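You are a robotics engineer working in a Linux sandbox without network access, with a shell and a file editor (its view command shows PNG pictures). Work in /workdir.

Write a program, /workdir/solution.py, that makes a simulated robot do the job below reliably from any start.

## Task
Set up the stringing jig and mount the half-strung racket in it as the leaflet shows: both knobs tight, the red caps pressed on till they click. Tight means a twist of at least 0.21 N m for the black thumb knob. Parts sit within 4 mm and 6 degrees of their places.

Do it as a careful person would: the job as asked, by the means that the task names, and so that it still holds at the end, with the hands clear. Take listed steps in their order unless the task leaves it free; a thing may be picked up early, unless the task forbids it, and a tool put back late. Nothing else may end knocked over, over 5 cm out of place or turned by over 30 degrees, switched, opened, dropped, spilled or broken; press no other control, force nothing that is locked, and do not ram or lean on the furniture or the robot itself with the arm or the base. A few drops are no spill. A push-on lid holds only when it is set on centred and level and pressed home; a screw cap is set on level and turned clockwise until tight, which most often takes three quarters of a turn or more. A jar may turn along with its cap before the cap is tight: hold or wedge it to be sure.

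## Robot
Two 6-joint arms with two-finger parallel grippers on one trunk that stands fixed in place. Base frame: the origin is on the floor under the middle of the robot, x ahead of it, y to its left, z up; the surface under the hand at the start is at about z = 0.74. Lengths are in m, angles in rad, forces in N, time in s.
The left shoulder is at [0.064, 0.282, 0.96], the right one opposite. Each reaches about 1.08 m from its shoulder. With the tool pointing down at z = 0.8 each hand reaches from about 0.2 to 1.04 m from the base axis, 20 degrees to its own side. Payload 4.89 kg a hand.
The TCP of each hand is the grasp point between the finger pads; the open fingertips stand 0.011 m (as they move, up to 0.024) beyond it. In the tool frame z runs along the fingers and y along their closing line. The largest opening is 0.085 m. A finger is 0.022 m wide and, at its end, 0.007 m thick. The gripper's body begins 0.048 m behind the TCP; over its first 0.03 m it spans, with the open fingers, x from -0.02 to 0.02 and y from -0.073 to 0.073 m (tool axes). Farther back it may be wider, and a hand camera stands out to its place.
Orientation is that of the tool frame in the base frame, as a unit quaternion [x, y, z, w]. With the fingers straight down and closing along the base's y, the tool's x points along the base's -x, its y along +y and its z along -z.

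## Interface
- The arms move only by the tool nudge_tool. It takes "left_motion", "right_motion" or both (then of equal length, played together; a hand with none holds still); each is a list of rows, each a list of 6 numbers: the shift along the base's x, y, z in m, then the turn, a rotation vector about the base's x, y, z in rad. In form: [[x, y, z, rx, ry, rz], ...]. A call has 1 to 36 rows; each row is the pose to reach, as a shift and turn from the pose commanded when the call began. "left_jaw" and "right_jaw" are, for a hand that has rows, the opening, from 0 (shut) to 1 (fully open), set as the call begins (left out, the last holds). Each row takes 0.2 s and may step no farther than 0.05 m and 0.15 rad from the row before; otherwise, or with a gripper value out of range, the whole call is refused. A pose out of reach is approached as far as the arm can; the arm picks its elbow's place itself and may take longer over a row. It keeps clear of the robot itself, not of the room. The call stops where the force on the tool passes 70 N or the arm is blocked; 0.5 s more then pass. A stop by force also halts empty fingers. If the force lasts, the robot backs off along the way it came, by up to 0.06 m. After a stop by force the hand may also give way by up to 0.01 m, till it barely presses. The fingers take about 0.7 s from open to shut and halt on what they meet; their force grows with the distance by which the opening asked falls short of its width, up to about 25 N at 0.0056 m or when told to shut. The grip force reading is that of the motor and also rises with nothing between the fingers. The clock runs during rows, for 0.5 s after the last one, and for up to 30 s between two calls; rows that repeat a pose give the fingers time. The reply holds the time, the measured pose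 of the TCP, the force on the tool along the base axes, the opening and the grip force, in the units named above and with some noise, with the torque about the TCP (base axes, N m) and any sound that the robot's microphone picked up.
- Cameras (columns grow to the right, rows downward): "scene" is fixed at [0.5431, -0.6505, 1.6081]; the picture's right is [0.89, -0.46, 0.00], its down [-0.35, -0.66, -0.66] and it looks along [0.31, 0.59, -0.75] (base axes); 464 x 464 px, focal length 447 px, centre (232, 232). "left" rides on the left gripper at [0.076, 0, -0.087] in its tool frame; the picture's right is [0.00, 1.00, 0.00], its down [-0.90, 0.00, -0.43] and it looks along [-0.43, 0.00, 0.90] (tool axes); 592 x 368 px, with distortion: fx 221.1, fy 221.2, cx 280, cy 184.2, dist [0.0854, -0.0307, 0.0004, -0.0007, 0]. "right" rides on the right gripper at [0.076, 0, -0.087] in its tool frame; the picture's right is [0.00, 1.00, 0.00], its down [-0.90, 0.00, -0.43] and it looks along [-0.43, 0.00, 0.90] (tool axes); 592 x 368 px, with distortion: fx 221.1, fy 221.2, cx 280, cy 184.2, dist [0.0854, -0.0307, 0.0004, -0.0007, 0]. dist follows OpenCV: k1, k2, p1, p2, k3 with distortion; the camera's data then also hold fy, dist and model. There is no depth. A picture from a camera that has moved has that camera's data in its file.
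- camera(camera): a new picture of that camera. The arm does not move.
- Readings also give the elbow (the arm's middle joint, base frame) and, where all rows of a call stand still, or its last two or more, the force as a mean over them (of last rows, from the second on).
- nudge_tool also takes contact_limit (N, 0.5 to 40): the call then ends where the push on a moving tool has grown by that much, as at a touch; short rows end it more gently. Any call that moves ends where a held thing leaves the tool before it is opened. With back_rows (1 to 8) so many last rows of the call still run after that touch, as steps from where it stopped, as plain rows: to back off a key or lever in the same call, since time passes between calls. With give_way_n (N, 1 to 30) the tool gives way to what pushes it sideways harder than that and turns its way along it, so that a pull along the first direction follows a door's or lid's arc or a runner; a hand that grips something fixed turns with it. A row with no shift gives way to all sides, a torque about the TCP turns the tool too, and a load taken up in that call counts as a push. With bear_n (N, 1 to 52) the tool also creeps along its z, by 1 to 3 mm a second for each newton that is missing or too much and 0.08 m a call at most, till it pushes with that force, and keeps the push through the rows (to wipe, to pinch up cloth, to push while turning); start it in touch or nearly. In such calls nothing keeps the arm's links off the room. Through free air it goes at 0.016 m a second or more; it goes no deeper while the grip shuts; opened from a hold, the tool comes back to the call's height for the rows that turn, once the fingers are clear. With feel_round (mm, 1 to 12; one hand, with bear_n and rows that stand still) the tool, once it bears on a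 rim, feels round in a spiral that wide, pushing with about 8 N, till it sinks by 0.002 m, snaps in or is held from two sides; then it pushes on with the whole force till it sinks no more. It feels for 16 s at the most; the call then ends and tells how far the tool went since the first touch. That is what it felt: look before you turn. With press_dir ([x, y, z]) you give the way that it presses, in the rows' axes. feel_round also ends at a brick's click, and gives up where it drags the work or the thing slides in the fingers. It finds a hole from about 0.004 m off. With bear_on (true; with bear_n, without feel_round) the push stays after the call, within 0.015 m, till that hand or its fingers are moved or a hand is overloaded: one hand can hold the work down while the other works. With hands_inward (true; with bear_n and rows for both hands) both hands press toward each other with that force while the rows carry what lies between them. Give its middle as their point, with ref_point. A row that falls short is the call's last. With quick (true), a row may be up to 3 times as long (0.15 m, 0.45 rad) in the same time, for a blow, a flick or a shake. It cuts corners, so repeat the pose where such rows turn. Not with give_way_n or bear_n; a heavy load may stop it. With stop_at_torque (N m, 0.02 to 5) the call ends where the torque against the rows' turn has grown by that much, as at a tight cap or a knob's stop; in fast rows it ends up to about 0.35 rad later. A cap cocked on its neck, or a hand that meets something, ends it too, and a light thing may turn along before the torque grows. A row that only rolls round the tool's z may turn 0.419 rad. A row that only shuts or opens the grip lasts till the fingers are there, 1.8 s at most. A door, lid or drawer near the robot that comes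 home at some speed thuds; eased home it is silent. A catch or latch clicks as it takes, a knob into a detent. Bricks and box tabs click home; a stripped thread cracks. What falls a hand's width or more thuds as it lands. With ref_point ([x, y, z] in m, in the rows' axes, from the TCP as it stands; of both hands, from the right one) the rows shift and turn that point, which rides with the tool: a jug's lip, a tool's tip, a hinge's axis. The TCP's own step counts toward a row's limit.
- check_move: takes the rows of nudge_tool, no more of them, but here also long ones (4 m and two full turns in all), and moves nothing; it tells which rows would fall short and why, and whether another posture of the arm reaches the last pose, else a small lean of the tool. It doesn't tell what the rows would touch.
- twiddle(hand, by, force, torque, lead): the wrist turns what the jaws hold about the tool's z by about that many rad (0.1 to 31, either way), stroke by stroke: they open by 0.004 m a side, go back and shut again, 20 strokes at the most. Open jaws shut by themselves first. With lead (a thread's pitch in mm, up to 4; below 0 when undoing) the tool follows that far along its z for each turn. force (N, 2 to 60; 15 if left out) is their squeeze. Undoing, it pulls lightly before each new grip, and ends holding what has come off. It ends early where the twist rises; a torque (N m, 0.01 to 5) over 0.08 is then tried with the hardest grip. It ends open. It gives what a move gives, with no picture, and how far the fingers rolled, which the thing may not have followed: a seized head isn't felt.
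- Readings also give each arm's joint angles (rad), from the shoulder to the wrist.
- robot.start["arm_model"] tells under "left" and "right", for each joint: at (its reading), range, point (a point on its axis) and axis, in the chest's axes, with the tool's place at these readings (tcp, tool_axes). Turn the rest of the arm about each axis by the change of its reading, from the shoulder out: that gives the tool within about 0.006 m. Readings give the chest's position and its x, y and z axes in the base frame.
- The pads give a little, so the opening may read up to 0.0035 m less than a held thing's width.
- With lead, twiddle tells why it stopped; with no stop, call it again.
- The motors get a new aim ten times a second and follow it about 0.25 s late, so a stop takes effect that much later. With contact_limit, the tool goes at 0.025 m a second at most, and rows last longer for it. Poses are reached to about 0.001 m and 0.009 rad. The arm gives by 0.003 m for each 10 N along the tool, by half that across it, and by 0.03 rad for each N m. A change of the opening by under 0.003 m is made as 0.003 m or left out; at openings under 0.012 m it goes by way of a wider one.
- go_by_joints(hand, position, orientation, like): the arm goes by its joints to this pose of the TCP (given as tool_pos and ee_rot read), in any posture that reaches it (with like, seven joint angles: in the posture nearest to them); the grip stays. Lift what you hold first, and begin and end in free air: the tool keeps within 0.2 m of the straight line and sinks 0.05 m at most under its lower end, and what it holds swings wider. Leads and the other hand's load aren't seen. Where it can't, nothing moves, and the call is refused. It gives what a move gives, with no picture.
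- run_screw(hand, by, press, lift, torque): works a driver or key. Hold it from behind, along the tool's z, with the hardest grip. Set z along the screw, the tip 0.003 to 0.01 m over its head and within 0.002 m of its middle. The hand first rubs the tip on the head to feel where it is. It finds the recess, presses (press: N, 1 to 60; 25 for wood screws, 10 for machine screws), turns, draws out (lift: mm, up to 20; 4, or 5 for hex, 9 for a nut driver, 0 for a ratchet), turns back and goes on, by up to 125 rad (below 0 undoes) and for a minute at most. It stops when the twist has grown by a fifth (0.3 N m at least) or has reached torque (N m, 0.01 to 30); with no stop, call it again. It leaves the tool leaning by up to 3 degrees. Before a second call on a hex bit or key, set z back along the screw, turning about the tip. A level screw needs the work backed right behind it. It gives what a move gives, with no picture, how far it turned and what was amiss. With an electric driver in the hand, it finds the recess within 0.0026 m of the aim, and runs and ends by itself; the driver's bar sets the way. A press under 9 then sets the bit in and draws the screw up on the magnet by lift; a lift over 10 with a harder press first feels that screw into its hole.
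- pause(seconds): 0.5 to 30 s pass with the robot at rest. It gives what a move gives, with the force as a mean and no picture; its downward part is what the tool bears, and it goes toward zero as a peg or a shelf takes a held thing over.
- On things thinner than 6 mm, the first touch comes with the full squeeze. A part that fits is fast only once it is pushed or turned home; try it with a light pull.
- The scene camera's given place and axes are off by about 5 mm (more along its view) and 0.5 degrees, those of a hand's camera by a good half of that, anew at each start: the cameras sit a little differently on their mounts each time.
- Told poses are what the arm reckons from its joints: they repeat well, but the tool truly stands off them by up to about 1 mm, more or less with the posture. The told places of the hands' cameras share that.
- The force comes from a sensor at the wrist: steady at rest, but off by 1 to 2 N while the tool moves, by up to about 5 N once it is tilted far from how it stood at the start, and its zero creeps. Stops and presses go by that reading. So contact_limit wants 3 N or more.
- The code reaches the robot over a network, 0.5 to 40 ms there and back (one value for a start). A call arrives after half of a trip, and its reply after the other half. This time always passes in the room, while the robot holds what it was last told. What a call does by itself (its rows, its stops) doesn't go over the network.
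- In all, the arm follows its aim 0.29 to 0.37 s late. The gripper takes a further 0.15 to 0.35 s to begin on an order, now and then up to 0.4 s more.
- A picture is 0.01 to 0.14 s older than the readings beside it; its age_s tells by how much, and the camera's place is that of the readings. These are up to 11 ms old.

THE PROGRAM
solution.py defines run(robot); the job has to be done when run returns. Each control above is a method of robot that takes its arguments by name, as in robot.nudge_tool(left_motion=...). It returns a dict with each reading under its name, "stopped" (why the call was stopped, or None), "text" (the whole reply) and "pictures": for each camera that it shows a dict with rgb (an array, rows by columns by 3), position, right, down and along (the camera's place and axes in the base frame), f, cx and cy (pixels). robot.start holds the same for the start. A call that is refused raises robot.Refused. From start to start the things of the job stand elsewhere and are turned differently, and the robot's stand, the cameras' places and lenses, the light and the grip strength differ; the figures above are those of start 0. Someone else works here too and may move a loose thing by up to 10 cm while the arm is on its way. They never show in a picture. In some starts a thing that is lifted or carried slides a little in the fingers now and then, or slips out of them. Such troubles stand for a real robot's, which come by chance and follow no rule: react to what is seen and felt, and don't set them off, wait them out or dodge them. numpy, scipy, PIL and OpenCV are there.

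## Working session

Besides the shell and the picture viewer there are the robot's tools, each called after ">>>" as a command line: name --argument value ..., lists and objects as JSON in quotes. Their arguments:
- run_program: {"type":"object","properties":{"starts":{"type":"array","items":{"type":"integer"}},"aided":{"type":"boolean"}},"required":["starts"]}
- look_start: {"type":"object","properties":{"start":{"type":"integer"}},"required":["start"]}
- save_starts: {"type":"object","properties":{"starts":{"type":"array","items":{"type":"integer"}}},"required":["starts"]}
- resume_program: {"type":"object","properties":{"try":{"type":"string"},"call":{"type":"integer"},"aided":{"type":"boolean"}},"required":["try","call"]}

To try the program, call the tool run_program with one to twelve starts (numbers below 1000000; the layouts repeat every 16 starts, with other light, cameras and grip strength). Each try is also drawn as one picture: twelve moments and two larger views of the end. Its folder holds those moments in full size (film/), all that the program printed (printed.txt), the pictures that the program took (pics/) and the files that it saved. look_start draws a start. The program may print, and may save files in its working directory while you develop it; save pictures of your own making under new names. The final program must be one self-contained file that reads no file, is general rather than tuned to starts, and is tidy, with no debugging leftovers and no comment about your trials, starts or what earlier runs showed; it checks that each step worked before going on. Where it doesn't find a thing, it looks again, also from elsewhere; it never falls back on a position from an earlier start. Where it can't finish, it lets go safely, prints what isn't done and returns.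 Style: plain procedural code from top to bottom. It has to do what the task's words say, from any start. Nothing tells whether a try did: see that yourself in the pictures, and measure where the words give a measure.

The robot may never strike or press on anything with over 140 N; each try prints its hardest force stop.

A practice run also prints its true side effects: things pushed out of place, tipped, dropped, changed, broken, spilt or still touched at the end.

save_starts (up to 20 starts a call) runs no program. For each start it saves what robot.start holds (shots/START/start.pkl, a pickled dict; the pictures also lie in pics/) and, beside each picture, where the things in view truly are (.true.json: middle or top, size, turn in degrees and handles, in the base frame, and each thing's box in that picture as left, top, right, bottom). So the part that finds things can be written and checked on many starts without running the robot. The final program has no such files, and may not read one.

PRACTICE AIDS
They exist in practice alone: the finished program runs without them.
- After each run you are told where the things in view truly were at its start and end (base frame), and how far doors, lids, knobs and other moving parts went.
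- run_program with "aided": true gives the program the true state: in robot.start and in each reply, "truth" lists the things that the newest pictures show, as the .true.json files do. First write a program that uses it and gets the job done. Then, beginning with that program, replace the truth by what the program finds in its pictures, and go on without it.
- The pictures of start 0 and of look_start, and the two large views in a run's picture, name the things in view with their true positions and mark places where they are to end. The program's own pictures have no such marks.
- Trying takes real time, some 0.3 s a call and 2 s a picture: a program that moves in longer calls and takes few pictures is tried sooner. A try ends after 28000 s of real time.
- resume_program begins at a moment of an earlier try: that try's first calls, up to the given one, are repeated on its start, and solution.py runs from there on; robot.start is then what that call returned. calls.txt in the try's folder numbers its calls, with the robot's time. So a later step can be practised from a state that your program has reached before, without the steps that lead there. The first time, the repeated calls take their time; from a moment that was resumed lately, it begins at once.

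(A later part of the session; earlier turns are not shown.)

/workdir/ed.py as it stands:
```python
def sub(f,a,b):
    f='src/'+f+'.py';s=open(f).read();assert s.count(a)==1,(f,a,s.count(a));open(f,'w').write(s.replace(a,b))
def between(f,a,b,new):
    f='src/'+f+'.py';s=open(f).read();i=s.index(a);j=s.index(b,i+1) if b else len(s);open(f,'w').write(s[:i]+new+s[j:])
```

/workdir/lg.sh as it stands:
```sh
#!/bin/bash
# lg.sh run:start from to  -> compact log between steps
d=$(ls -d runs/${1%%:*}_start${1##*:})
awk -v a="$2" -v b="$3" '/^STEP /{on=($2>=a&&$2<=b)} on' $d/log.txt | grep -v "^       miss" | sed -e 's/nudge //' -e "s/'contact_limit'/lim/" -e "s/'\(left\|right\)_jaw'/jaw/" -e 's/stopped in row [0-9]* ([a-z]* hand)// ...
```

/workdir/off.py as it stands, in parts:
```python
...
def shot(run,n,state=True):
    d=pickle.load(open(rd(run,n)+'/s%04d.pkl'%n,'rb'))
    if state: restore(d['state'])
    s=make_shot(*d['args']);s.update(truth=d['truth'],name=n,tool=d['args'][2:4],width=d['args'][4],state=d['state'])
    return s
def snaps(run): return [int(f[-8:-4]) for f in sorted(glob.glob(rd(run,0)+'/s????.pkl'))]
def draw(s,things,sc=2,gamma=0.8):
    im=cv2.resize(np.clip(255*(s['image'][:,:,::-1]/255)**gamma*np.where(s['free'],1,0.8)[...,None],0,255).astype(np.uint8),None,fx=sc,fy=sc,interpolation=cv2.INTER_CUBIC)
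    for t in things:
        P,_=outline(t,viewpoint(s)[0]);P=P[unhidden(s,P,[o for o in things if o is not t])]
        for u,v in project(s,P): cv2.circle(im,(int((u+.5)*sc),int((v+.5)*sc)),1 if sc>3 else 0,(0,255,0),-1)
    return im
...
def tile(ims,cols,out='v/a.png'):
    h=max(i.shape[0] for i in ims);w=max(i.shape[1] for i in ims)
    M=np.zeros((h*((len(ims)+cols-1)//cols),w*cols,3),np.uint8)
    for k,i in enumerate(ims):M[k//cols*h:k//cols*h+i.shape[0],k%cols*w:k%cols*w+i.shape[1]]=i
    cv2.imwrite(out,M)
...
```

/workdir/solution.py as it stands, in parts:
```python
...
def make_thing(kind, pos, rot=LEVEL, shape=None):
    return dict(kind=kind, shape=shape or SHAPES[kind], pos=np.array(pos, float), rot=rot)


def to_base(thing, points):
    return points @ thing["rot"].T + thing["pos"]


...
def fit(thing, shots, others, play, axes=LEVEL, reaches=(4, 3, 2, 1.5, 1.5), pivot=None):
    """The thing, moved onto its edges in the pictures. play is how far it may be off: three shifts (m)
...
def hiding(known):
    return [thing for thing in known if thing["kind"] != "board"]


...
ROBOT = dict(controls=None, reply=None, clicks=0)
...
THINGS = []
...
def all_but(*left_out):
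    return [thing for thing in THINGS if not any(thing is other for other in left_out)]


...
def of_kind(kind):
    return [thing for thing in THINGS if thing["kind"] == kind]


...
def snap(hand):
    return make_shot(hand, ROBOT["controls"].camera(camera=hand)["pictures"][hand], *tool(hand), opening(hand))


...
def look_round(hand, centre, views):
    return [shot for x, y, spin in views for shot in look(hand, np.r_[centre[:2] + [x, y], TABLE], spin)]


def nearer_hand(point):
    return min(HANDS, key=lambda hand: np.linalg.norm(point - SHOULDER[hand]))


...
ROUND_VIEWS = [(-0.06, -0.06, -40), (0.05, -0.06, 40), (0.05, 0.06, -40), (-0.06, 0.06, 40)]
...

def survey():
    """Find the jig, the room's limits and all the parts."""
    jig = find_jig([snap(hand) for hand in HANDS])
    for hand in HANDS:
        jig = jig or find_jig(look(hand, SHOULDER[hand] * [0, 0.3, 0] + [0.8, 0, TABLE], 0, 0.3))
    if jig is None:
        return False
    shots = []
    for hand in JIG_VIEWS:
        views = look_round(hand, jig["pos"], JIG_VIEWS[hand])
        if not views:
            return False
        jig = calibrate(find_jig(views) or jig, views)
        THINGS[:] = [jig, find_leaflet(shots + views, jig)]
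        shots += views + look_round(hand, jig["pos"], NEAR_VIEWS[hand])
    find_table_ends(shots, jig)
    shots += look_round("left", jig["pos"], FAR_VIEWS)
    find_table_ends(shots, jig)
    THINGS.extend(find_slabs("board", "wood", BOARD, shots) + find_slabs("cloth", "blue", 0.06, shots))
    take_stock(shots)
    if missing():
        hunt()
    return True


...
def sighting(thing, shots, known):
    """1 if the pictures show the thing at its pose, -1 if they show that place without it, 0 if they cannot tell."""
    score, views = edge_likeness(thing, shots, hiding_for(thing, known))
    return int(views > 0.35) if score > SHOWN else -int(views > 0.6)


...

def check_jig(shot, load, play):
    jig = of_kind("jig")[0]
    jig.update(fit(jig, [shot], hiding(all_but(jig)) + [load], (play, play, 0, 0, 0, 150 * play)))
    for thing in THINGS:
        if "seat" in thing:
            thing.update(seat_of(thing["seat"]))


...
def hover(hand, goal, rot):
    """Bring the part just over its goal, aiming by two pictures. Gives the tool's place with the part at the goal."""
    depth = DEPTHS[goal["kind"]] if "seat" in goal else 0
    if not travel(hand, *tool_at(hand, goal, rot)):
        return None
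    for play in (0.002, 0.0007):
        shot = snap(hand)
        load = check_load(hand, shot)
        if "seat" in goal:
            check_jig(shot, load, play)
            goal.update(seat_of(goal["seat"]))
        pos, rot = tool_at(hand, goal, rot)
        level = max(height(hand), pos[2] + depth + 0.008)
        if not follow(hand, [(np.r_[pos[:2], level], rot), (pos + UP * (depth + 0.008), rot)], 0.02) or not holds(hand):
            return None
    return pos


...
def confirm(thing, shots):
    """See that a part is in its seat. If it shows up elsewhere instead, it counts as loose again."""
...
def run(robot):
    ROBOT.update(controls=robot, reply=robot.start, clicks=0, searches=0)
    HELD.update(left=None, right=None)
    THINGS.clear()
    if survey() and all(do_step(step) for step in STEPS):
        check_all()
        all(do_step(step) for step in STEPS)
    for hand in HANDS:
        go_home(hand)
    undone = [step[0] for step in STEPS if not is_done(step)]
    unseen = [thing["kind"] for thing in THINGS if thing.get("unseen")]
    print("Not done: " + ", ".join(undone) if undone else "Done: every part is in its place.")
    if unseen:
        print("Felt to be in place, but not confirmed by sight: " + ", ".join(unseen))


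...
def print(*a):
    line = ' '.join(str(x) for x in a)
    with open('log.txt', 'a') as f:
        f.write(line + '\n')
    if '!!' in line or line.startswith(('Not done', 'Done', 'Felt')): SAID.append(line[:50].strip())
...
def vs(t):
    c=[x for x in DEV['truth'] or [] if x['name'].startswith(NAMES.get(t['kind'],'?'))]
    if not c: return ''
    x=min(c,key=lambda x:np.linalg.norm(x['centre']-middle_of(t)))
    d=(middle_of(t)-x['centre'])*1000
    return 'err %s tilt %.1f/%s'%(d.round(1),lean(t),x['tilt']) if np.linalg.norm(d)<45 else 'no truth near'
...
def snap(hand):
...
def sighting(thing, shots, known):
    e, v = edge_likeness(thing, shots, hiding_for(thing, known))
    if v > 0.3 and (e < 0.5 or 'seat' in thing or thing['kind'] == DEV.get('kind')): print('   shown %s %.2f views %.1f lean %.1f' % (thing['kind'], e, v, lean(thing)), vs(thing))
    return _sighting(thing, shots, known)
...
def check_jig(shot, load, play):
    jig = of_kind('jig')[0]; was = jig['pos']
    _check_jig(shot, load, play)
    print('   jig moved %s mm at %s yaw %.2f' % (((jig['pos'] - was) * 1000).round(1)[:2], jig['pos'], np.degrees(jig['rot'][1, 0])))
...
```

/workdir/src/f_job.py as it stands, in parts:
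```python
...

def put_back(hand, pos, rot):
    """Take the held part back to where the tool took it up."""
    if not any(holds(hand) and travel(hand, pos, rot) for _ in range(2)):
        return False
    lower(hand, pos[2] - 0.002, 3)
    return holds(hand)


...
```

View /workdir/v/a.png

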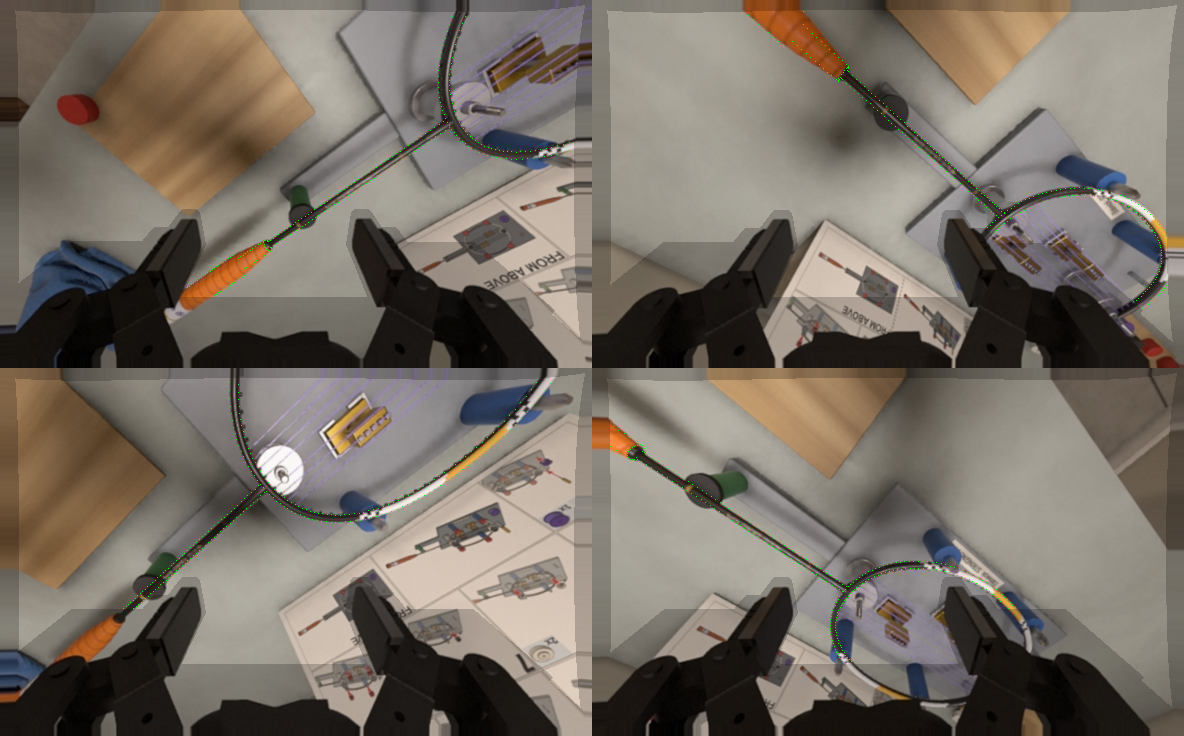

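```bash
cd /workdir && python - <<'E'
from ed import *
sub('f_job','''def check_jig(shot, load, play):
    jig = of_kind("jig")[0]
    jig.update(fit(jig, [shot], hiding(all_but(jig)) + [load], (play, play, 0, 0, 0, 150 * play)))''','''def check_jig(shots, loads, play):
    jig = of_kind("jig")[0]
    jig.update(fit(jig, shots, hiding(all_but(jig)) + loads, (play, play, 0, 0, 0, 150 * play)))''')
sub('f_job','check_jig(shot, load, play)\n            goal','check_jig([shot], [load], play)\n            goal')
sub('f_job','''def put_back(''','''def confirm_racket(racket):
    """Measure how the head lies between the posts. If it is off or rides on one, the racket counts as loose again."""
    shots, known = look_round(nearer_hand(racket["pos"]), racket["pos"], ROUND_VIEWS), all_but(racket)
    if len(shots) < 2:
        racket["unseen"] = True
        return
    check_jig(shots, [], 0.002)
    seen = fit(racket, shots, hiding(known), (0.01, 0.01, 0.01, 3, 3, 3), reaches=(8, 6, 4, 3, 2, 2))
    off = to_base(seen, racket["shape"]["frame"]) - to_base(racket, racket["shape"]["frame"])
    if sighting(seen, shots, known) < 0:
        confirm(racket, shots)
    elif max(np.linalg.norm(off.mean(0)[:2]), off[:, 2].max() - 0.002) > 0.0027 + 0.0006 * ROBOT["reseats"]:
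        ROBOT["reseats"] += 1
        THINGS[:] = known + [make_thing("racket", seen["pos"], seen["rot"])]


def put_back(''')
sub('f_job','''    if "seat" in goal:
        confirm(goal, [snap(hand)])''','''    if goal["kind"] == "racket" and "seat" in goal:
        confirm_racket(goal)
    elif "seat" in goal:
        confirm(goal, [snap(hand)])''')
sub('f_job','clicks=0, searches=0)','clicks=0, searches=0, reseats=0)')
sub('e_move','clicks=0, searches=0)','clicks=0, searches=0, reseats=0)')
sub('z_dev','''def survey():''','''_confirm_racket = confirm_racket
def confirm_racket(r):
    _confirm_racket(r)
    t = of_kind('racket')
    print('   racket check', '!! RESEAT' if not t or t[0] is not r else 'ok', ((t[0]['pos'] - r['pos']) * 1000).round(1) if t else '', vs(r))
def survey():''')
E
cat build.py; python build.py dev; python -c "import ast;ast.parse(open('solution.py').read())"
```

```text
import sys,pickle,zlib,base64
# usage: build.py final | build.py dev [until] [checkpoint.pkl]
s=''.join(open('src/%s.py'%n).read() for n in('a_model','b_vision','c_find','d_plan','e_move','f_job'))
if sys.argv[1]=='dev':
    until=int(sys.argv[2]) if len(sys.argv)>2 else 99
    res=None
    if len(sys.argv)>3:
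        d=pickle.load(open(sys.argv[3],'rb'));d=d.get('state',d);print('resume at call',d['calls'])
        res=base64.b64encode(zlib.compress(pickle.dumps(d))).decode()
    s+=open('src/z_dev.py').read()+'\nUNTIL=%d\nRESUME=%r\n'%(until,res)
open('solution.py','w').write(s);compile(s,'solution.py','exec');print(len(s.splitlines()),'lines')
1799 lines
```

>>> run_program --starts '[36,42,44,45,46,55]' --aided true

```text
start 36: the program ran to its end; ended at 1357 s after 505 calls; force stops 0; side effects: none; picture: runs/013_start36/film.png
truly, at the start (base frame, m): stringing jig base middle [0.858, 0.039, 0.793], turned -90.0 degrees; silver end post middle [0.764, -0.162, 0.78], turned -89.0 degrees; white clamp disc middle [0.982, 0.615, 0.752], turned 70.0 degrees; silver end post middle [0.762, -0.253, 0.78], turned -167.0 degrees; white clamp disc middle [0.995, 0.504, 0.752], turned 28.0 degrees; blue side post middle [0.704, -0.154, 0.787], turned -89.0 degrees; blue side post middle [0.705, -0.21, 0.787], turned -89.0 degrees; blue side post middle [0.741, -0.392, 0.754], turned 6.0 degrees; blue side post middle [0.842, -0.313, 0.754], turned 97.0 degrees; brass string clamp middle [0.631, -0.176, 0.777], turned -35.0 degrees; brass string clamp middle [0.648, -0.248, 0.777], turned -89.0 degrees; green shaft rest middle [0.82, -0.29, 0.768], turned -102.0 degrees; purple string spool middle [0.873, 0.355, 0.761], turned -90.0 degrees; yellow setting awl middle [0.955, 0.355, 0.801], turned -90.0 degrees; half-strung racket middle [0.685, 0.24, 0.751], turned -7.0 degrees; black thumb knob middle [0.955, 0.427, 0.76], turned 180.0 degrees
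truly, at the end (base frame, m): stringing jig base middle [0.858, 0.039, 0.793], turned -90.0 degrees; silver end post middle [0.858, 0.196, 0.788], turned -57.0 degrees; white clamp disc middle [0.858, 0.197, 0.827], turned 90.0 degrees; silver end post middle [0.857, -0.025, 0.788], turned -147.0 degrees; white clamp disc middle [0.857, -0.026, 0.827], turned -74.0 degrees; blue side post middle [0.95, 0.16, 0.795], turned -29.0 degrees; blue side post middle [0.948, 0.014, 0.795], turned -110.0 degrees; blue side post middle [0.765, 0.16, 0.795], turned 116.0 degrees; blue side post middle [0.767, 0.015, 0.795], turned 110.0 degrees; brass string clamp middle [0.836, 0.121, 0.785], turned -90.0 degrees; brass string clamp middle [0.88, 0.05, 0.785], turned -90.0 degrees; green shaft rest middle [0.857, -0.2, 0.784], turned -92.0 degrees; purple string spool middle [0.796, 0.258, 0.769], turned -130.0 degrees; yellow setting awl middle [0.92, 0.256, 0.809], turned -91.0 degrees; half-strung racket middle [0.857, -0.122, 0.816], turned 0.0 degrees; black thumb knob middle [0.858, 0.197, 0.845], turned 98.0 degrees
Done: every part is in its place. 3414s

start 42: the program ran to its end; ended at 1121 s after 506 calls; force stops 0; side effects: none; picture: runs/013_start42/film.png
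truly, at the start (base frame, m): stringing jig base middle [0.858, -0.011, 0.793], turned -90.0 degrees; silver end post middle [0.768, -0.215, 0.78], turned -90.0 degrees; white clamp disc middle [0.956, 0.549, 0.754], turned -88.0 degrees; silver end post middle [0.768, -0.29, 0.78], turned -90.0 degrees; white clamp disc middle [0.919, 0.433, 0.754], turned -88.0 degrees; blue side post middle [0.696, -0.24, 0.787], turned 2.0 degrees; blue side post middle [0.71, -0.318, 0.787], turned -76.0 degrees; blue side post middle [0.767, -0.44, 0.754], turned -178.0 degrees; blue side post middle [0.708, -0.374, 0.787], turned -90.0 degrees; brass string clamp middle [0.63, -0.2, 0.777], turned -151.0 degrees; brass string clamp middle [0.644, -0.312, 0.777], turned -3.0 degrees; green shaft rest middle [0.87, -0.371, 0.768], turned 154.0 degrees; purple string spool middle [0.873, 0.305, 0.761], turned -90.0 degrees; yellow setting awl middle [0.955, 0.305, 0.801], turned -90.0 degrees; half-strung racket middle [0.685, 0.19, 0.751], turned -7.0 degrees; black thumb knob middle [1.012, 0.368, 0.756], turned 95.0 degrees
truly, at the end (base frame, m): stringing jig base middle [0.858, -0.011, 0.793], turned -90.0 degrees; silver end post middle [0.858, 0.147, 0.788], turned -78.0 degrees; silver end post middle [0.858, -0.075, 0.788], turned -81.0 degrees; white clamp disc middle [0.858, -0.075, 0.827], turned 152.0 degrees; blue side post middle [0.951, 0.11, 0.795], turned 31.0 degrees; blue side post middle [0.766, 0.11, 0.795], turned -46.0 degrees; blue side post middle [0.767, -0.035, 0.795], turned -98.0 degrees; blue side post middle [0.949, -0.035, 0.795], turned -90.0 degrees; brass string clamp middle [0.836, 0.07, 0.785], turned -90.0 degrees; brass string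 clamp middle [0.88, 0.0, 0.785], turned -90.0 degrees; green shaft rest middle [0.858, -0.25, 0.784], turned 164.0 degrees; purple string spool middle [0.873, 0.305, 0.761], turned -90.0 degrees; yellow setting awl middle [0.955, 0.305, 0.801], turned -90.0 degrees; half-strung racket middle [0.858, -0.174, 0.816], turned 0.0 degrees; black thumb knob middle [1.012, 0.368, 0.756], turned 95.0 degrees; black thumb knob middle [0.875, 0.377, 0.76], turned 180.0 degrees
!! HUNT disc; !! NOT PLACED disc no truth near; !! HUNT disc; !! HUNT disc; !! HUNT disc; !! HUNT disc; !! HUNT disc; !! STEP FAILED ('disc', 0.0, 0.111, 0.081); Not done: disc, knob, knob, cap, cap, cap, cap, aw 2332s

start 44: the program ran to its end; ended at 1372 s after 528 calls; force stops 0; side effects: none; picture: runs/013_start44/film.png
truly, at the start (base frame, m): stringing jig base middle [0.858, 0.039, 0.793], turned -90.0 degrees; silver end post middle [0.767, -0.163, 0.78], turned -93.0 degrees; white clamp disc middle [0.958, 0.579, 0.754], turned -90.0 degrees; silver end post middle [0.855, -0.264, 0.772], turned -157.0 degrees; white clamp disc middle [0.995, 0.521, 0.752], turned 1.0 degrees; blue side post middle [0.689, -0.199, 0.787], turned 80.0 degrees; blue side post middle [0.702, -0.254, 0.787], turned 75.0 degrees; blue side post middle [0.786, -0.334, 0.787], turned -36.0 degrees; blue side post middle [0.698, -0.318, 0.787], turned -93.0 degrees; brass string clamp middle [0.65, -0.161, 0.777], turned -93.0 degrees; brass string clamp middle [0.634, -0.242, 0.777], turned -62.0 degrees; green shaft rest middle [0.877, -0.326, 0.768], turned 149.0 degrees; purple string spool middle [0.873, 0.355, 0.761], turned -90.0 degrees; yellow setting awl middle [0.955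, 0.355, 0.801], turned -90.0 degrees; half-strung racket middle [0.685, 0.24, 0.751], turned -7.0 degrees; black thumb knob middle [1.014, 0.421, 0.756], turned 97.0 degrees
truly, at the end (base frame, m): stringing jig base middle [0.858, 0.039, 0.793], turned -90.0 degrees; silver end post middle [0.858, 0.196, 0.788], turned -74.0 degrees; white clamp disc middle [0.858, -0.025, 0.827], turned 109.0 degrees; silver end post middle [0.858, -0.026, 0.788], turned -128.0 degrees; white clamp disc middle [0.858, 0.197, 0.827], turned 73.0 degrees; blue side post middle [0.951, 0.161, 0.795], turned 131.0 degrees; blue side post middle [0.949, 0.014, 0.795], turned 93.0 degrees; blue side post middle [0.767, 0.015, 0.795], turned -15.0 degrees; blue side post middle [0.766, 0.161, 0.795], turned -63.0 degrees; brass string clamp middle [0.836, 0.12, 0.785], turned -90.0 degrees; brass string clamp middle [0.88, 0.05, 0.785], turned -90.0 degrees; green shaft rest middle [0.858, -0.2, 0.784], turned 158.0 degrees; purple string spool middle [0.796, 0.258, 0.769], turned -120.0 degrees; yellow setting awl middle [0.921, 0.257, 0.809], turned -90.0 degrees; half-strung racket middle [0.859, -0.121, 0.816], turned 0.0 degrees; black thumb knob middle [0.858, 0.197, 0.845], turned 91.0 degrees
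!! NOT PICKED disc; !! HUNT cap; !! NOT PICKED cap; Done: every part is in its place. 3393s

start 45: the program ran to its end; ended at 1303 s after 497 calls; force stops 0; side effects: none; picture: runs/013_start45/film.png
truly, at the start (base frame, m): stringing jig base middle [0.858, 0.089, 0.793], turned -90.0 degrees; silver end post middle [0.826, -0.28, 0.777], turned 162.0 degrees; white clamp disc middle [1.0, 0.651, 0.751], turned -179.0 degrees; silver end post middle [0.877, -0.204, 0.772], turned 94.0 degrees; white clamp disc middle [0.958, 0.553, 0.754], turned -90.0 degrees; blue side post middle [0.721, -0.091, 0.787], turned 132.0 degrees; blue side post middle [0.718, -0.165, 0.787], turned -90.0 degrees; blue side post middle [0.718, -0.221, 0.787], turned -90.0 degrees; blue side post middle [0.694, -0.266, 0.787], turned 116.0 degrees; brass string clamp middle [0.661, -0.122, 0.777], turned -90.0 degrees; brass string clamp middle [0.668, -0.195, 0.777], turned -116.0 degrees; green shaft rest middle [0.821, -0.217, 0.768], turned -172.0 degrees; purple string spool middle [0.873, 0.405, 0.761], turned -90.0 degrees; yellow setting awl middle [0.955, 0.405, 0.801], turned -90.0 degrees; half-strung racket middle [0.685, 0.29, 0.751], turned -7.0 degrees; black thumb knob middle [0.985, 0.497, 0.76], turned 170.0 degrees
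truly, at the end (base frame, m): stringing jig base middle [0.858, 0.089, 0.793], turned -90.0 degrees; silver end post middle [0.858, 0.246, 0.788], turned 178.0 degrees; white clamp disc middle [0.859, 0.247, 0.827], turned -132.0 degrees; silver end post middle [0.858, 0.025, 0.788], turned 103.0 degrees; white clamp disc middle [0.858, 0.024, 0.827], turned 180.0 degrees; blue side post middle [0.951, 0.211, 0.795], turned 141.0 degrees; blue side post middle [0.949, 0.065, 0.795], turned -51.0 degrees; blue side post middle [0.768, 0.065, 0.796], turned -59.0 degrees; blue side post middle [0.766, 0.211, 0.795], turned 122.0 degrees; brass string clamp middle [0.836, 0.171, 0.785], turned -90.0 degrees; brass string clamp middle [0.88, 0.101, 0.785], turned -90.0 degrees; green shaft rest middle [0.858, -0.149, 0.784], turned -178.0 degrees; purple string spool middle [0.797, 0.308, 0.769], turned -141.0 degrees; yellow setting awl middle [0.921, 0.307, 0.809], turned -100.0 degrees; half-strung racket middle [0.858, -0.072, 0.816], turned 0.0 degrees; black thumb knob middle [0.858, 0.247, 0.845], turned 135.0 degrees
!! HUNT shaft rest; !! NOT PLACED shaft rest no truth near; Done: every part is in its place. 3298s

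start 46: the program ran to its end; ended at 851 s after 437 calls; force stops 0; side effects: jig clamp1 on the floor; picture: runs/013_start46/film.png
truly, at the start (base frame, m): stringing jig base middle [0.858, -0.061, 0.793], turned -90.0 degrees; silver end post middle [0.768, -0.265, 0.78], turned -90.0 degrees; white clamp disc middle [0.961, 0.509, 0.753], turned 101.0 degrees; silver end post middle [0.854, -0.388, 0.772], turned 54.0 degrees; white clamp disc middle [0.991, 0.382, 0.754], turned -21.0 degrees; blue side post middle [0.713, -0.247, 0.787], turned -176.0 degrees; blue side post middle [0.708, -0.312, 0.787], turned -90.0 degrees; blue side post middle [0.708, -0.368, 0.787], turned -90.0 degrees; blue side post middle [0.716, -0.49, 0.754], turned 180.0 degrees; brass string clamp middle [0.63, -0.254, 0.777], turned -169.0 degrees; brass string clamp middle [0.629, -0.37, 0.777], turned -83.0 degrees; green shaft rest middle [0.768, -0.372, 0.776], turned 88.0 degrees; purple string spool middle [0.891, 0.272, 0.761], turned -84.0 degrees; yellow setting awl middle [0.955, 0.255, 0.801], turned -90.0 degrees; half-strung racket middle [0.685, 0.14, 0.751], turned -7.0 degrees; black thumb knob middle [1.019, 0.319, 0.756], turned -87.0 degrees
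truly, at the end (base frame, m): stringing jig base middle [0.858, -0.061, 0.793], turned -90.0 degrees; silver end post middle [0.858, 0.097, 0.788], turned -60.0 degrees; white clamp disc middle [0.961, 0.509, 0.753], turned 101.0 degrees; silver end post middle [0.858, -0.125, 0.788], turned 74.0 degrees; white clamp disc middle [0.991, 0.382, 0.754], turned -21.0 degrees; blue side post middle [0.95, 0.06, 0.795], turned -176.0 degrees; blue side post middle [0.949, -0.085, 0.795], turned -40.0 degrees; blue side post middle [0.766, 0.061, 0.795], turned -49.0 degrees; blue side post middle [0.767, -0.085, 0.795], turned 10.0 degrees; brass string clamp middle [0.836, 0.02, 0.785], turned -90.0 degrees; green shaft rest middle [0.858, -0.3, 0.784], turned 99.0 degrees; purple string spool middle [0.891, 0.272, 0.761], turned -84.0 degrees; yellow setting awl middle [0.955, 0.255, 0.801], turned -90.0 degrees; half-strung racket middle [0.685, 0.14, 0.751], turned -7.0 degrees; black thumb knob middle [1.019, 0.319, 0.756], turned -87.0 degrees; black thumb knob middle [0.875, 0.327, 0.76], turned 180.0 degrees
!! HUNT clamp; !! NOT PLACED clamp no truth near; !! HUNT clamp; !! HUNT clamp; !! HUNT clamp; !! HUNT clamp; !! HUNT clamp; !! STEP FAILED ('clamp', 0.022, -0.035, 0.016); Not done: clamp, racket, disc, disc, knob, knob, c 1824s

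start 55: the program ran to its end; ended at 1399 s after 524 calls; force stops 0; side effects: none; picture: runs/013_start55/film.png
truly, at the start (base frame, m): stringing jig base middle [0.858, -0.011, 0.793], turned -90.0 degrees; silver end post middle [0.768, -0.215, 0.78], turned -90.0 degrees; white clamp disc middle [0.958, 0.529, 0.754], turned -90.0 degrees; silver end post middle [0.876, -0.364, 0.772], turned 153.0 degrees; white clamp disc middle [0.918, 0.452, 0.754], turned -55.0 degrees; blue side post middle [0.708, -0.206, 0.787], turned -90.0 degrees; blue side post middle [0.708, -0.262, 0.787], turned -90.0 degrees; blue side post middle [0.708, -0.318, 0.787], turned -90.0 degrees; blue side post middle [0.721, -0.378, 0.787], turned 147.0 degrees; brass string clamp middle [0.617, -0.242, 0.775], turned -45.0 degrees; brass string clamp middle [0.629, -0.324, 0.777], turned 160.0 degrees; green shaft rest middle [0.819, -0.44, 0.753], turned -101.0 degrees; purple string spool middle [0.873, 0.305, 0.761], turned -90.0 degrees; yellow setting awl middle [0.955, 0.305, 0.801], turned -90.0 degrees; half-strung racket middle [0.685, 0.19, 0.751], turned -7.0 degrees; black thumb knob middle [1.021, 0.462, 0.756], turned -92.0 degrees
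truly, at the end (base frame, m): stringing jig base middle [0.858, -0.011, 0.793], turned -90.0 degrees; silver end post middle [0.858, 0.147, 0.788], turned -56.0 degrees; white clamp disc middle [0.858, 0.147, 0.827], turned -60.0 degrees; silver end post middle [0.858, -0.075, 0.788], turned 173.0 degrees; white clamp disc middle [0.858, -0.075, 0.827], turned 165.0 degrees; blue side post middle [0.951, 0.111, 0.795], turned -50.0 degrees; blue side post middle [0.948, -0.035, 0.795], turned -13.0 degrees; blue side post middle [0.766, 0.111, 0.795], turned -29.0 degrees; blue side post middle [0.767, -0.035, 0.795], turned 172.0 degrees; brass string clamp middle [0.836, 0.071, 0.785], turned -91.0 degrees; brass string clamp middle [0.88, 0.001, 0.785], turned 90.0 degrees; green shaft rest middle [0.858, -0.249, 0.784], turned 20.0 degrees; purple string spool middle [0.796, 0.208, 0.769], turned -130.0 degrees; yellow setting awl middle [0.921, 0.208, 0.809], turned -91.0 degrees; half-strung racket middle [0.858, -0.173, 0.816], turned 0.0 degrees; black thumb knob middle [0.858, 0.147, 0.845], turned -117.0 degrees
!! HUNT knob; !! NOT PICKED knob; Done: every part is in its place. 3551s
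```

```bash
cd /workdir; ./lg.sh 013:46 8 8 150 | head -16; ./lg.sh 013:42 11 11 150 | head -18;  ./lg.sh 013:45 6 6 150 | head -18; grep -h "left the tool" runs/01[23]_*/log.txt | cut -c1-100; grep -h "racket check" runs/013*/log.txt
```

```text
STEP 8 ('clamp', .022, -.035, .016) after call 246, 1248s (moves 796, cam 149)
!! HUNT clamp None
 #247 t527 l n4 -> [.8348 .022 .9303] w.0382 F[0.4 0.6 0.3] 
 #248 t531 l n13 {jaw: 1.0} -> [.8306 .0746 .9199] w.0850 F[0.2 0.1 0.9] 
 #249 snap left
 #250 t534 l n13 {jaw: 1.0} -> [.8333 .0232 .9196] w.0850 F[1. 0.3 0.2] 
 #251 snap left
 #252 t538 l n15 {jaw: 1.0} -> [.8701 .0749 .9194] w.0850 F[0. 0.1 0.2] 
 #253 snap left
 #254 t542 l n13 {jaw: 1.0} -> [.8807 .2661 0.92 ] w.0850 F[ 0.4 -0.8 0.5] 
 #255 snap left
 #256 t544 l n8 {jaw: 1.0} -> [.7006 .0855 .9205] w.0850 F[1.1 0.4 0.3] 
 #257 snap left
 #258 t547 l n7 {jaw: 1.0} -> [.7008 .2963 .9197] w.0850 F[ 0.2 -0.2 0.5] 
 #259 snap left
 #260 t549 l n7 {jaw: 1.0} -> [.8615 .4331 .9158] w.0850 F[ 0.6 0.2 -0.5] 
STEP 11 ('disc', 0.0, .111, .081) after call 260, 1375s (moves 963, cam 133)
PICK disc at [.9561 .5484 .754 ] lean 0 by left tilt 30 cost 1.6 to ('disc', 0.0, .111, .081)
 #261 t574 l n16 {jaw: .588} -> [.9261 .3757 .9128] w.0508 F[0.9 0.1 0.3] 
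 #262 t576 l n8 {jaw: .588} -> [.9529 .5422 .9142] w.0508 F[ 1. -0.8 -0.7] 
 #263 snap left
 shown disc 0.82 views 1.0 lean 0.0 err [-0.2 -0.9 0. ] tilt 0.0/0
 #264 t578 l n6 -> [.9524 .5424 .8047] w.0508 F[ 0.7 -0.4 0.4] 
 #265 snap left
 shown disc 0.78 views 1.0 lean 0.0 err [-0.4 -0.9 0. ] tilt 0.0/0
 shown cap 0.40 views 1.0 lean 0.0 
 #266 t580 l n3 -> [.952 .542 .8051] w.0508 F[ 1.1 -0.1 -0.2] 
 #267 t583 l n9 {lim: 5} -> [.952 .5419 .7748] w.0508 F[ 0.8 -0.5 -0.5] 
 #268 t584 l n4 {jaw: 0.0} -> [.952 .5418 .775 ] w.0421 F[ 0.6 -0.3 -1. ] 
 picked score 0.55 err [-0.4 -0.9 0. ] tilt 0.0/0
 #269 t586 l n9 -> [.952 .5413 .912 ] w.0152 F[ 0.6 -0.5 -0.7] : the held thing left the tool
 #270 t589 l n4 {jaw: .588} -> [.952 .5414 .912 ] w.0504 F[ 1. -0.4 -0.8] 
 | heard: thud, thud
!! HUNT disc [.952 .5413 .912 ]
STEP 6 ('shaft rest', 0.0, -.285, .016) after call 156, 875s (moves 536, cam 93)
PICK shaft rest at [ .8211 -.2162 .7681] lean 0 by right tilt 0 cost 0.0 to ('shaft rest', 0.0, -.285, .016)
 #157 t346 r n9 {jaw: .447} -> [ .821 -.2166 .897 ] w.0388 F[ 0. 1.5 -0.4] 
 #158 snap right
 shown shaft rest 0.77 views 1.0 lean 0.0 err [-0.2 0.3 0.1] tilt 0.0/0
 #159 t348 r n5 -> [ .8211 -.2164 .8365] w.0388 F[ 0.1 0.8 -0.4] 
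 #160 snap right
 shown shaft rest 0.61 views 1.0 lean 0.0 err [-0.4 0.5 0.1] tilt 0.0/0
 #161 t350 r n3 -> [ .8202 -.2165 .8364] w.0388 F[-0.2 0.7 -0.2] 
 #162 t352 r n9 {lim: 5} -> [ .8203 -.2168 .806 ] w.0388 F[-0.2 1.1 -0.2] 
 #163 t354 r n4 {jaw: 0.0} -> [ .8203 -.2168 .8062] w.0296 F[-0.1 1. 0.6] 
 picked score 0.62 err [-0.4 0.5 0.1] tilt 0.0/0
 #164 t356 r n8 -> [ .8199 -.2168 .8948] w.0000 F[-0.2 1. -0.5] : the held thing left the tool
 #165 t358 r n4 {jaw: .447} -> [ 0.82 -.2168 .8948] w.0380 F[ 0.2 1.5 -0.7] 
 #166 t359 r n4 -> [ 0.82 -.2169 .9251] w.0380 F[ 0.1 0.8 -0.5] 
!! HUNT shaft rest [ .8199 -.2168 .8948]
 #167 t362 r n9 {jaw: 1.0} -> [ .7596 -.2763 .9194] w.0853 F[ 0.1 1.3 -0.6] 
 #168 snap right
  #408 t1153 nudge l n9  -> [0.8599 0.5341 0.8939] w0.0000 F[ 0.1  0.9 -0.2] T[-0.14  0.03 -0.03] st
  #317 t698 nudge l n11  -> [0.818  0.3171 0.9007] w0.0000 F[-0.6  0.   0.2] T[ 0.   -0.1   0.01] st
  #352 t772 nudge r n8  -> [0.6695 0.1615 0.8642] w0.0000 F[ 0.   0.  -0.7] T[0.   0.   0.01] stoppe
  #431 t1171 nudge l n9  -> [0.8452 0.403  0.9108] w0.0000 F[-1.  -0.8 -1.1] T[ 0.07 -0.21  0.06] st
  #488 t1457 nudge l n9  -> [0.6268 0.1915 0.8476] w0.0000 F[-0.5 -0.7 -1. ] T[ 0.06 -0.13  0.02] st
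  #269 t586 nudge l n9  -> [0.952  0.5413 0.912 ] w0.0152 F[ 0.6 -0.5 -0.7] T[0.11 0.   0.04] stoppe
  #164 t356 nudge r n8  -> [ 0.8199 -0.2168  0.8948] w0.0000 F[-0.2  1.  -0.5] T[-0.13 -0.04  0.02] 
  #179 t405 nudge r n8  -> [ 0.6272 -0.3692  0.8953] w0.0000 F[ 0.3 -0.2 -0.6] T[0.   0.01 0.  ] sto
   racket check ok [0. 0. 0.] err [-0.3 -1.3 -0. ] tilt 90.0/0
   racket check ok [0. 0. 0.] err [ 0.   2.9 -0. ] tilt 90.0/0
   racket check ok [0. 0. 0.] err [-0.2 -1.5  0. ] tilt 90.0/0
   racket check ok [0. 0. 0.] err [-0.5  0.5 -0. ] tilt 90.0/0
   racket check ok [0. 0. 0.] err [-0.4  2.2 -0. ] tilt 90.0/0
```

View /workdir/runs/013_start42/film.png

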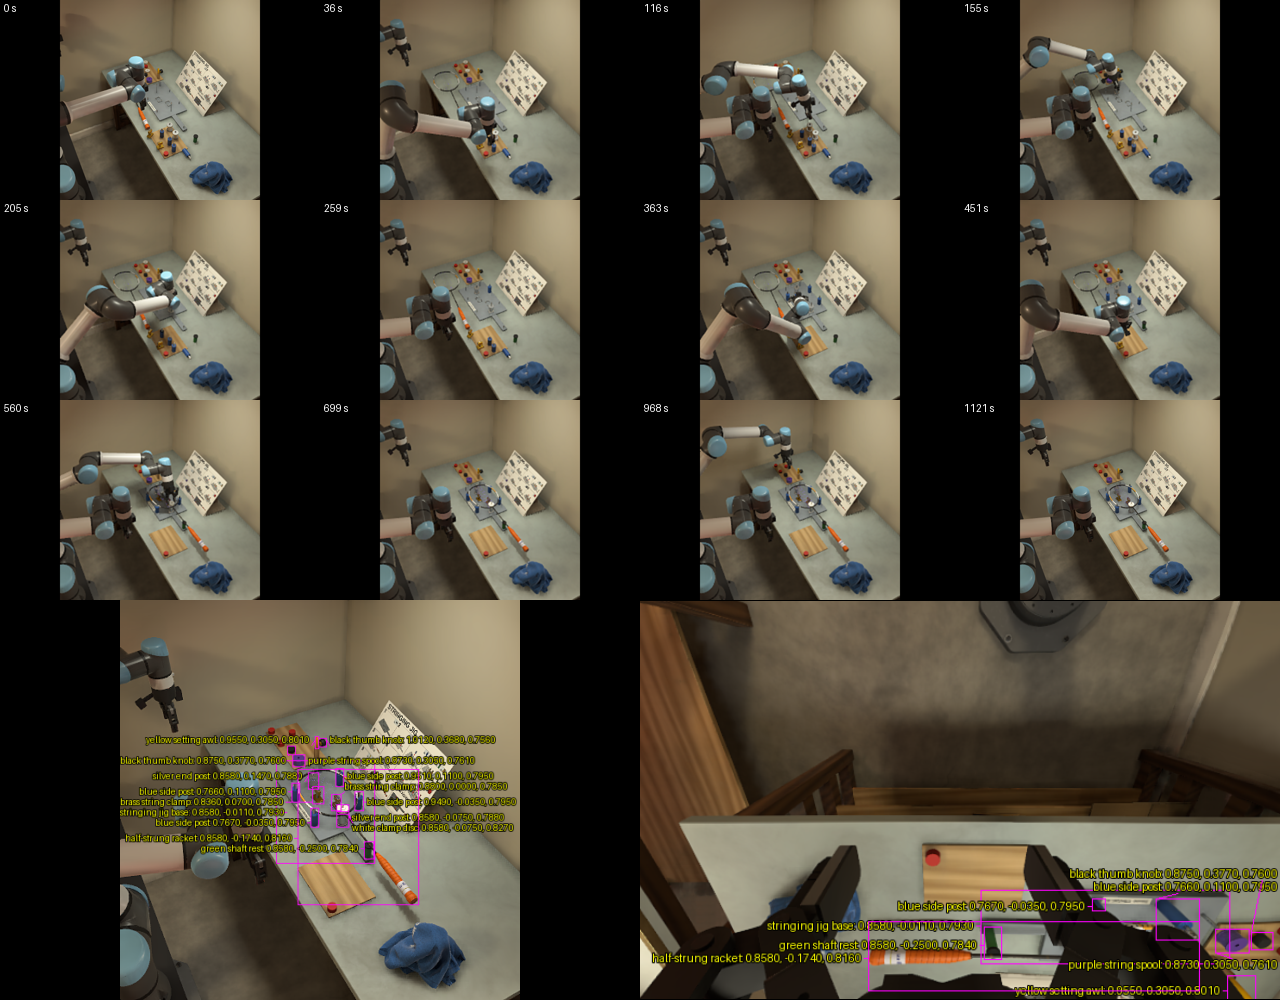

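```bash
cd /workdir && cat > t10.py <<'E'
from off import *
r='013:42'
ims=[]
for n in [x for x in snaps(r) if x>262]:
    s=shot(r,n)
    d=[(x['centre'],x['tilt']) for x in s['truth'] if x['name'].startswith('white') and x['centre'][1]>0]
    if d: print(n,d)
    if len(ims)<6: ims.append(draw(s,[],1))
tile(ims,2)
E
python t10.py; ./lg.sh 013:46 7 7 150 | head -18
```

```text
263 [([0.956, 0.549, 0.754], 0)]
265 [([0.956, 0.549, 0.754], 0)]
272 [([0.974, 0.589, 0.096], 0)]
274 [([0.974, 0.589, 0.096], 0)]
276 [([0.974, 0.589, 0.096], 0)]
278 [([0.974, 0.589, 0.096], 0)]
280 [([0.974, 0.589, 0.096], 0)]
282 [([0.974, 0.589, 0.096], 0)]
284 [([0.974, 0.589, 0.096], 0)]
286 [([0.974, 0.589, 0.096], 0)]
288 [([0.974, 0.589, 0.096], 0)]
290 [([0.974, 0.589, 0.096], 0)]
292 [([0.974, 0.589, 0.096], 0)]
294 [([0.974, 0.589, 0.096], 0)]
296 [([0.974, 0.589, 0.096], 0)]
299 [([0.974, 0.589, 0.096], 0)]
301 [([0.974, 0.589, 0.096], 0)]
303 [([0.974, 0.589, 0.096], 0)]
305 [([0.974, 0.589, 0.096], 0)]
307 [([0.974, 0.589, 0.096], 0)]
309 [([0.974, 0.589, 0.096], 0)]
311 [([0.974, 0.589, 0.096], 0)]
313 [([0.974, 0.589, 0.096], 0)]
315 [([0.974, 0.589, 0.096], 0)]
318 [([0.974, 0.589, 0.096], 0)]
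320 [([0.974, 0.589, 0.096], 0)]
322 [([0.974, 0.589, 0.096], 0)]
324 [([0.974, 0.589, 0.096], 0)]
326 [([0.974, 0.589, 0.096], 0)]
328 [([0.974, 0.589, 0.096], 0)]
330 [([0.974, 0.589, 0.096], 0)]
332 [([0.974, 0.589, 0.096], 0)]
334 [([0.974, 0.589, 0.096], 0)]
337 [([0.974, 0.589, 0.096], 0)]
339 [([0.974, 0.589, 0.096], 0)]
341 [([0.974, 0.589, 0.096], 0)]
343 [([0.974, 0.589, 0.096], 0)]
345 [([0.974, 0.589, 0.096], 0)]
347 [([0.974, 0.589, 0.096], 0)]
349 [([0.974, 0.589, 0.096], 0)]
351 [([0.974, 0.589, 0.096], 0)]
353 [([0.974, 0.589, 0.096], 0)]
356 [([0.974, 0.589, 0.096], 0)]
358 [([0.974, 0.589, 0.096], 0)]
360 [([0.974, 0.589, 0.096], 0)]
362 [([0.974, 0.589, 0.096], 0)]
364 [([0.974, 0.589, 0.096], 0)]
366 [([0.974, 0.589, 0.096], 0)]
368 [([0.974, 0.589, 0.096], 0)]
370 [([0.974, 0.589, 0.096], 0)]
372 [([0.974, 0.589, 0.096], 0)]
375 [([0.974, 0.589, 0.096], 0)]
377 [([0.974, 0.589, 0.096], 0)]
379 [([0.974, 0.589, 0.096], 0)]
381 [([0.974, 0.589, 0.096], 0)]
383 [([0.974, 0.589, 0.096], 0)]
385 [([0.974, 0.589, 0.096], 0)]
387 [([0.974, 0.589, 0.096], 0)]
389 [([0.974, 0.589, 0.096], 0)]
391 [([0.974, 0.589, 0.096], 0)]
394 [([0.974, 0.589, 0.096], 0)]
396 [([0.974, 0.589, 0.096], 0)]
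398 [([0.974, 0.589, 0.096], 0)]
400 [([0.974, 0.589, 0.096], 0)]
402 [([0.974, 0.589, 0.096], 0)]
404 [([0.974, 0.589, 0.096], 0)]
406 [([0.974, 0.589, 0.096], 0)]
408 [([0.974, 0.589, 0.096], 0)]
410 [([0.974, 0.589, 0.096], 0)]
413 [([0.974, 0.589, 0.096], 0)]
415 [([0.974, 0.589, 0.096], 0)]
417 [([0.974, 0.589, 0.096], 0)]
419 [([0.974, 0.589, 0.096], 0)]
421 [([0.974, 0.589, 0.096], 0)]
423 [([0.974, 0.589, 0.096], 0)]
425 [([0.974, 0.589, 0.096], 0)]
427 [([0.974, 0.589, 0.096], 0)]
429 [([0.974, 0.589, 0.096], 0)]
432 [([0.974, 0.589, 0.096], 0)]
434 [([0.974, 0.589, 0.096], 0)]
436 [([0.974, 0.589, 0.096], 0)]
438 [([0.974, 0.589, 0.096], 0)]
440 [([0.974, 0.589, 0.096], 0)]
442 [([0.974, 0.589, 0.096], 0)]
444 [([0.974, 0.589, 0.096], 0)]
446 [([0.974, 0.589, 0.096], 0)]
448 [([0.974, 0.589, 0.096], 0)]
451 [([0.974, 0.589, 0.096], 0)]
453 [([0.974, 0.589, 0.096], 0)]
455 [([0.974, 0.589, 0.096], 0)]
457 [([0.974, 0.589, 0.096], 0)]
459 [([0.974, 0.589, 0.096], 0)]
461 [([0.974, 0.589, 0.096], 0)]
463 [([0.974, 0.589, 0.096], 0)]
465 [([0.974, 0.589, 0.096], 0)]
467 [([0.974, 0.589, 0.096], 0)]
470 [([0.974, 0.589, 0.096], 0)]
472 [([0.974, 0.589, 0.096], 0)]
474 [([0.974, 0.589, 0.096], 0)]
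476 [([0.974, 0.589, 0.096], 0)]
478 [([0.974, 0.589, 0.096], 0)]
480 [([0.974, 0.589, 0.096], 0)]
482 [([0.974, 0.589, 0.096], 0)]
484 [([0.974, 0.589, 0.096], 0)]
486 [([0.974, 0.589, 0.096], 0)]
489 [([0.974, 0.589, 0.096], 0)]
491 [([0.974, 0.589, 0.096], 0)]
493 [([0.974, 0.589, 0.096], 0)]
495 [([0.974, 0.589, 0.096], 0)]
497 [([0.974, 0.589, 0.096], 0)]
499 [([0.974, 0.589, 0.096], 0)]
501 [([0.974, 0.589, 0.096], 0)]
503 [([0.974, 0.589, 0.096], 0)]
505 [([0.974, 0.589, 0.096], 0)]
STEP 7 ('clamp', -.022, .035, .016) after call 171, 994s (moves 605, cam 100)
PICK clamp at [ .6286 -.3695 .777 ] lean 0 by right tilt 8 cost 0.1 to ('clamp', -.022, .035, .016)
 #172 t395 r n8 {jaw: .447} -> [ .628 -.3689 .9035] w.0382 F[ 0.3 0.2 -0.6] 
 #173 snap right
 shown clamp 0.66 views 1.0 lean 0.0 err [0.2 0.6 0. ] tilt 0.0/0
 shown clamp 0.59 views 1.0 lean 0.0 err [-0.3 -0. 0. ] tilt 0.0/0
 #174 t397 r n5 -> [ .6273 -.3693 .8415] w.0382 F[ 0.3 -0.1 -0.9] 
 #175 snap right
 shown clamp 0.71 views 1.0 lean 0.0 err [ 0. 1.2 -0. ] tilt 0.0/0
 shown clamp 0.44 views 1.0 lean 0.0 err [-0.3 -0. 0. ] tilt 0.0/0
 #176 t399 r n3 -> [ .6273 -.3694 .8418] w.0382 F[ 0.2 0. -0.8] 
 #177 t402 r n10 {lim: 5} -> [ .6277 -.3696 .8058] w.0382 F[ 0.5 -0.5 -0.9] 
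 #178 t404 r n4 {jaw: 0.0} -> [ .6278 -.3696 .8059] w.0299 F[ 0.3 -0.3 -0.5] 
 picked score 0.59 err [ 0. 1.2 -0. ] tilt 0.0/0
 #179 t405 r n8 -> [ .6272 -.3692 .8953] w.0000 F[ 0.3 -0.2 -0.6] : the held thing left the tool
 #180 t407 r n4 {jaw: .447} -> [ .6272 -.3693 .8953] w.0382 F[ 0. -0.3 -0.8] 
 | heard: thud, thud, thud
 #181 t409 r n4 -> [ .6268 -.3689 .9254] w.0382 F[ 0.5 -0.2 -1. ] 
```

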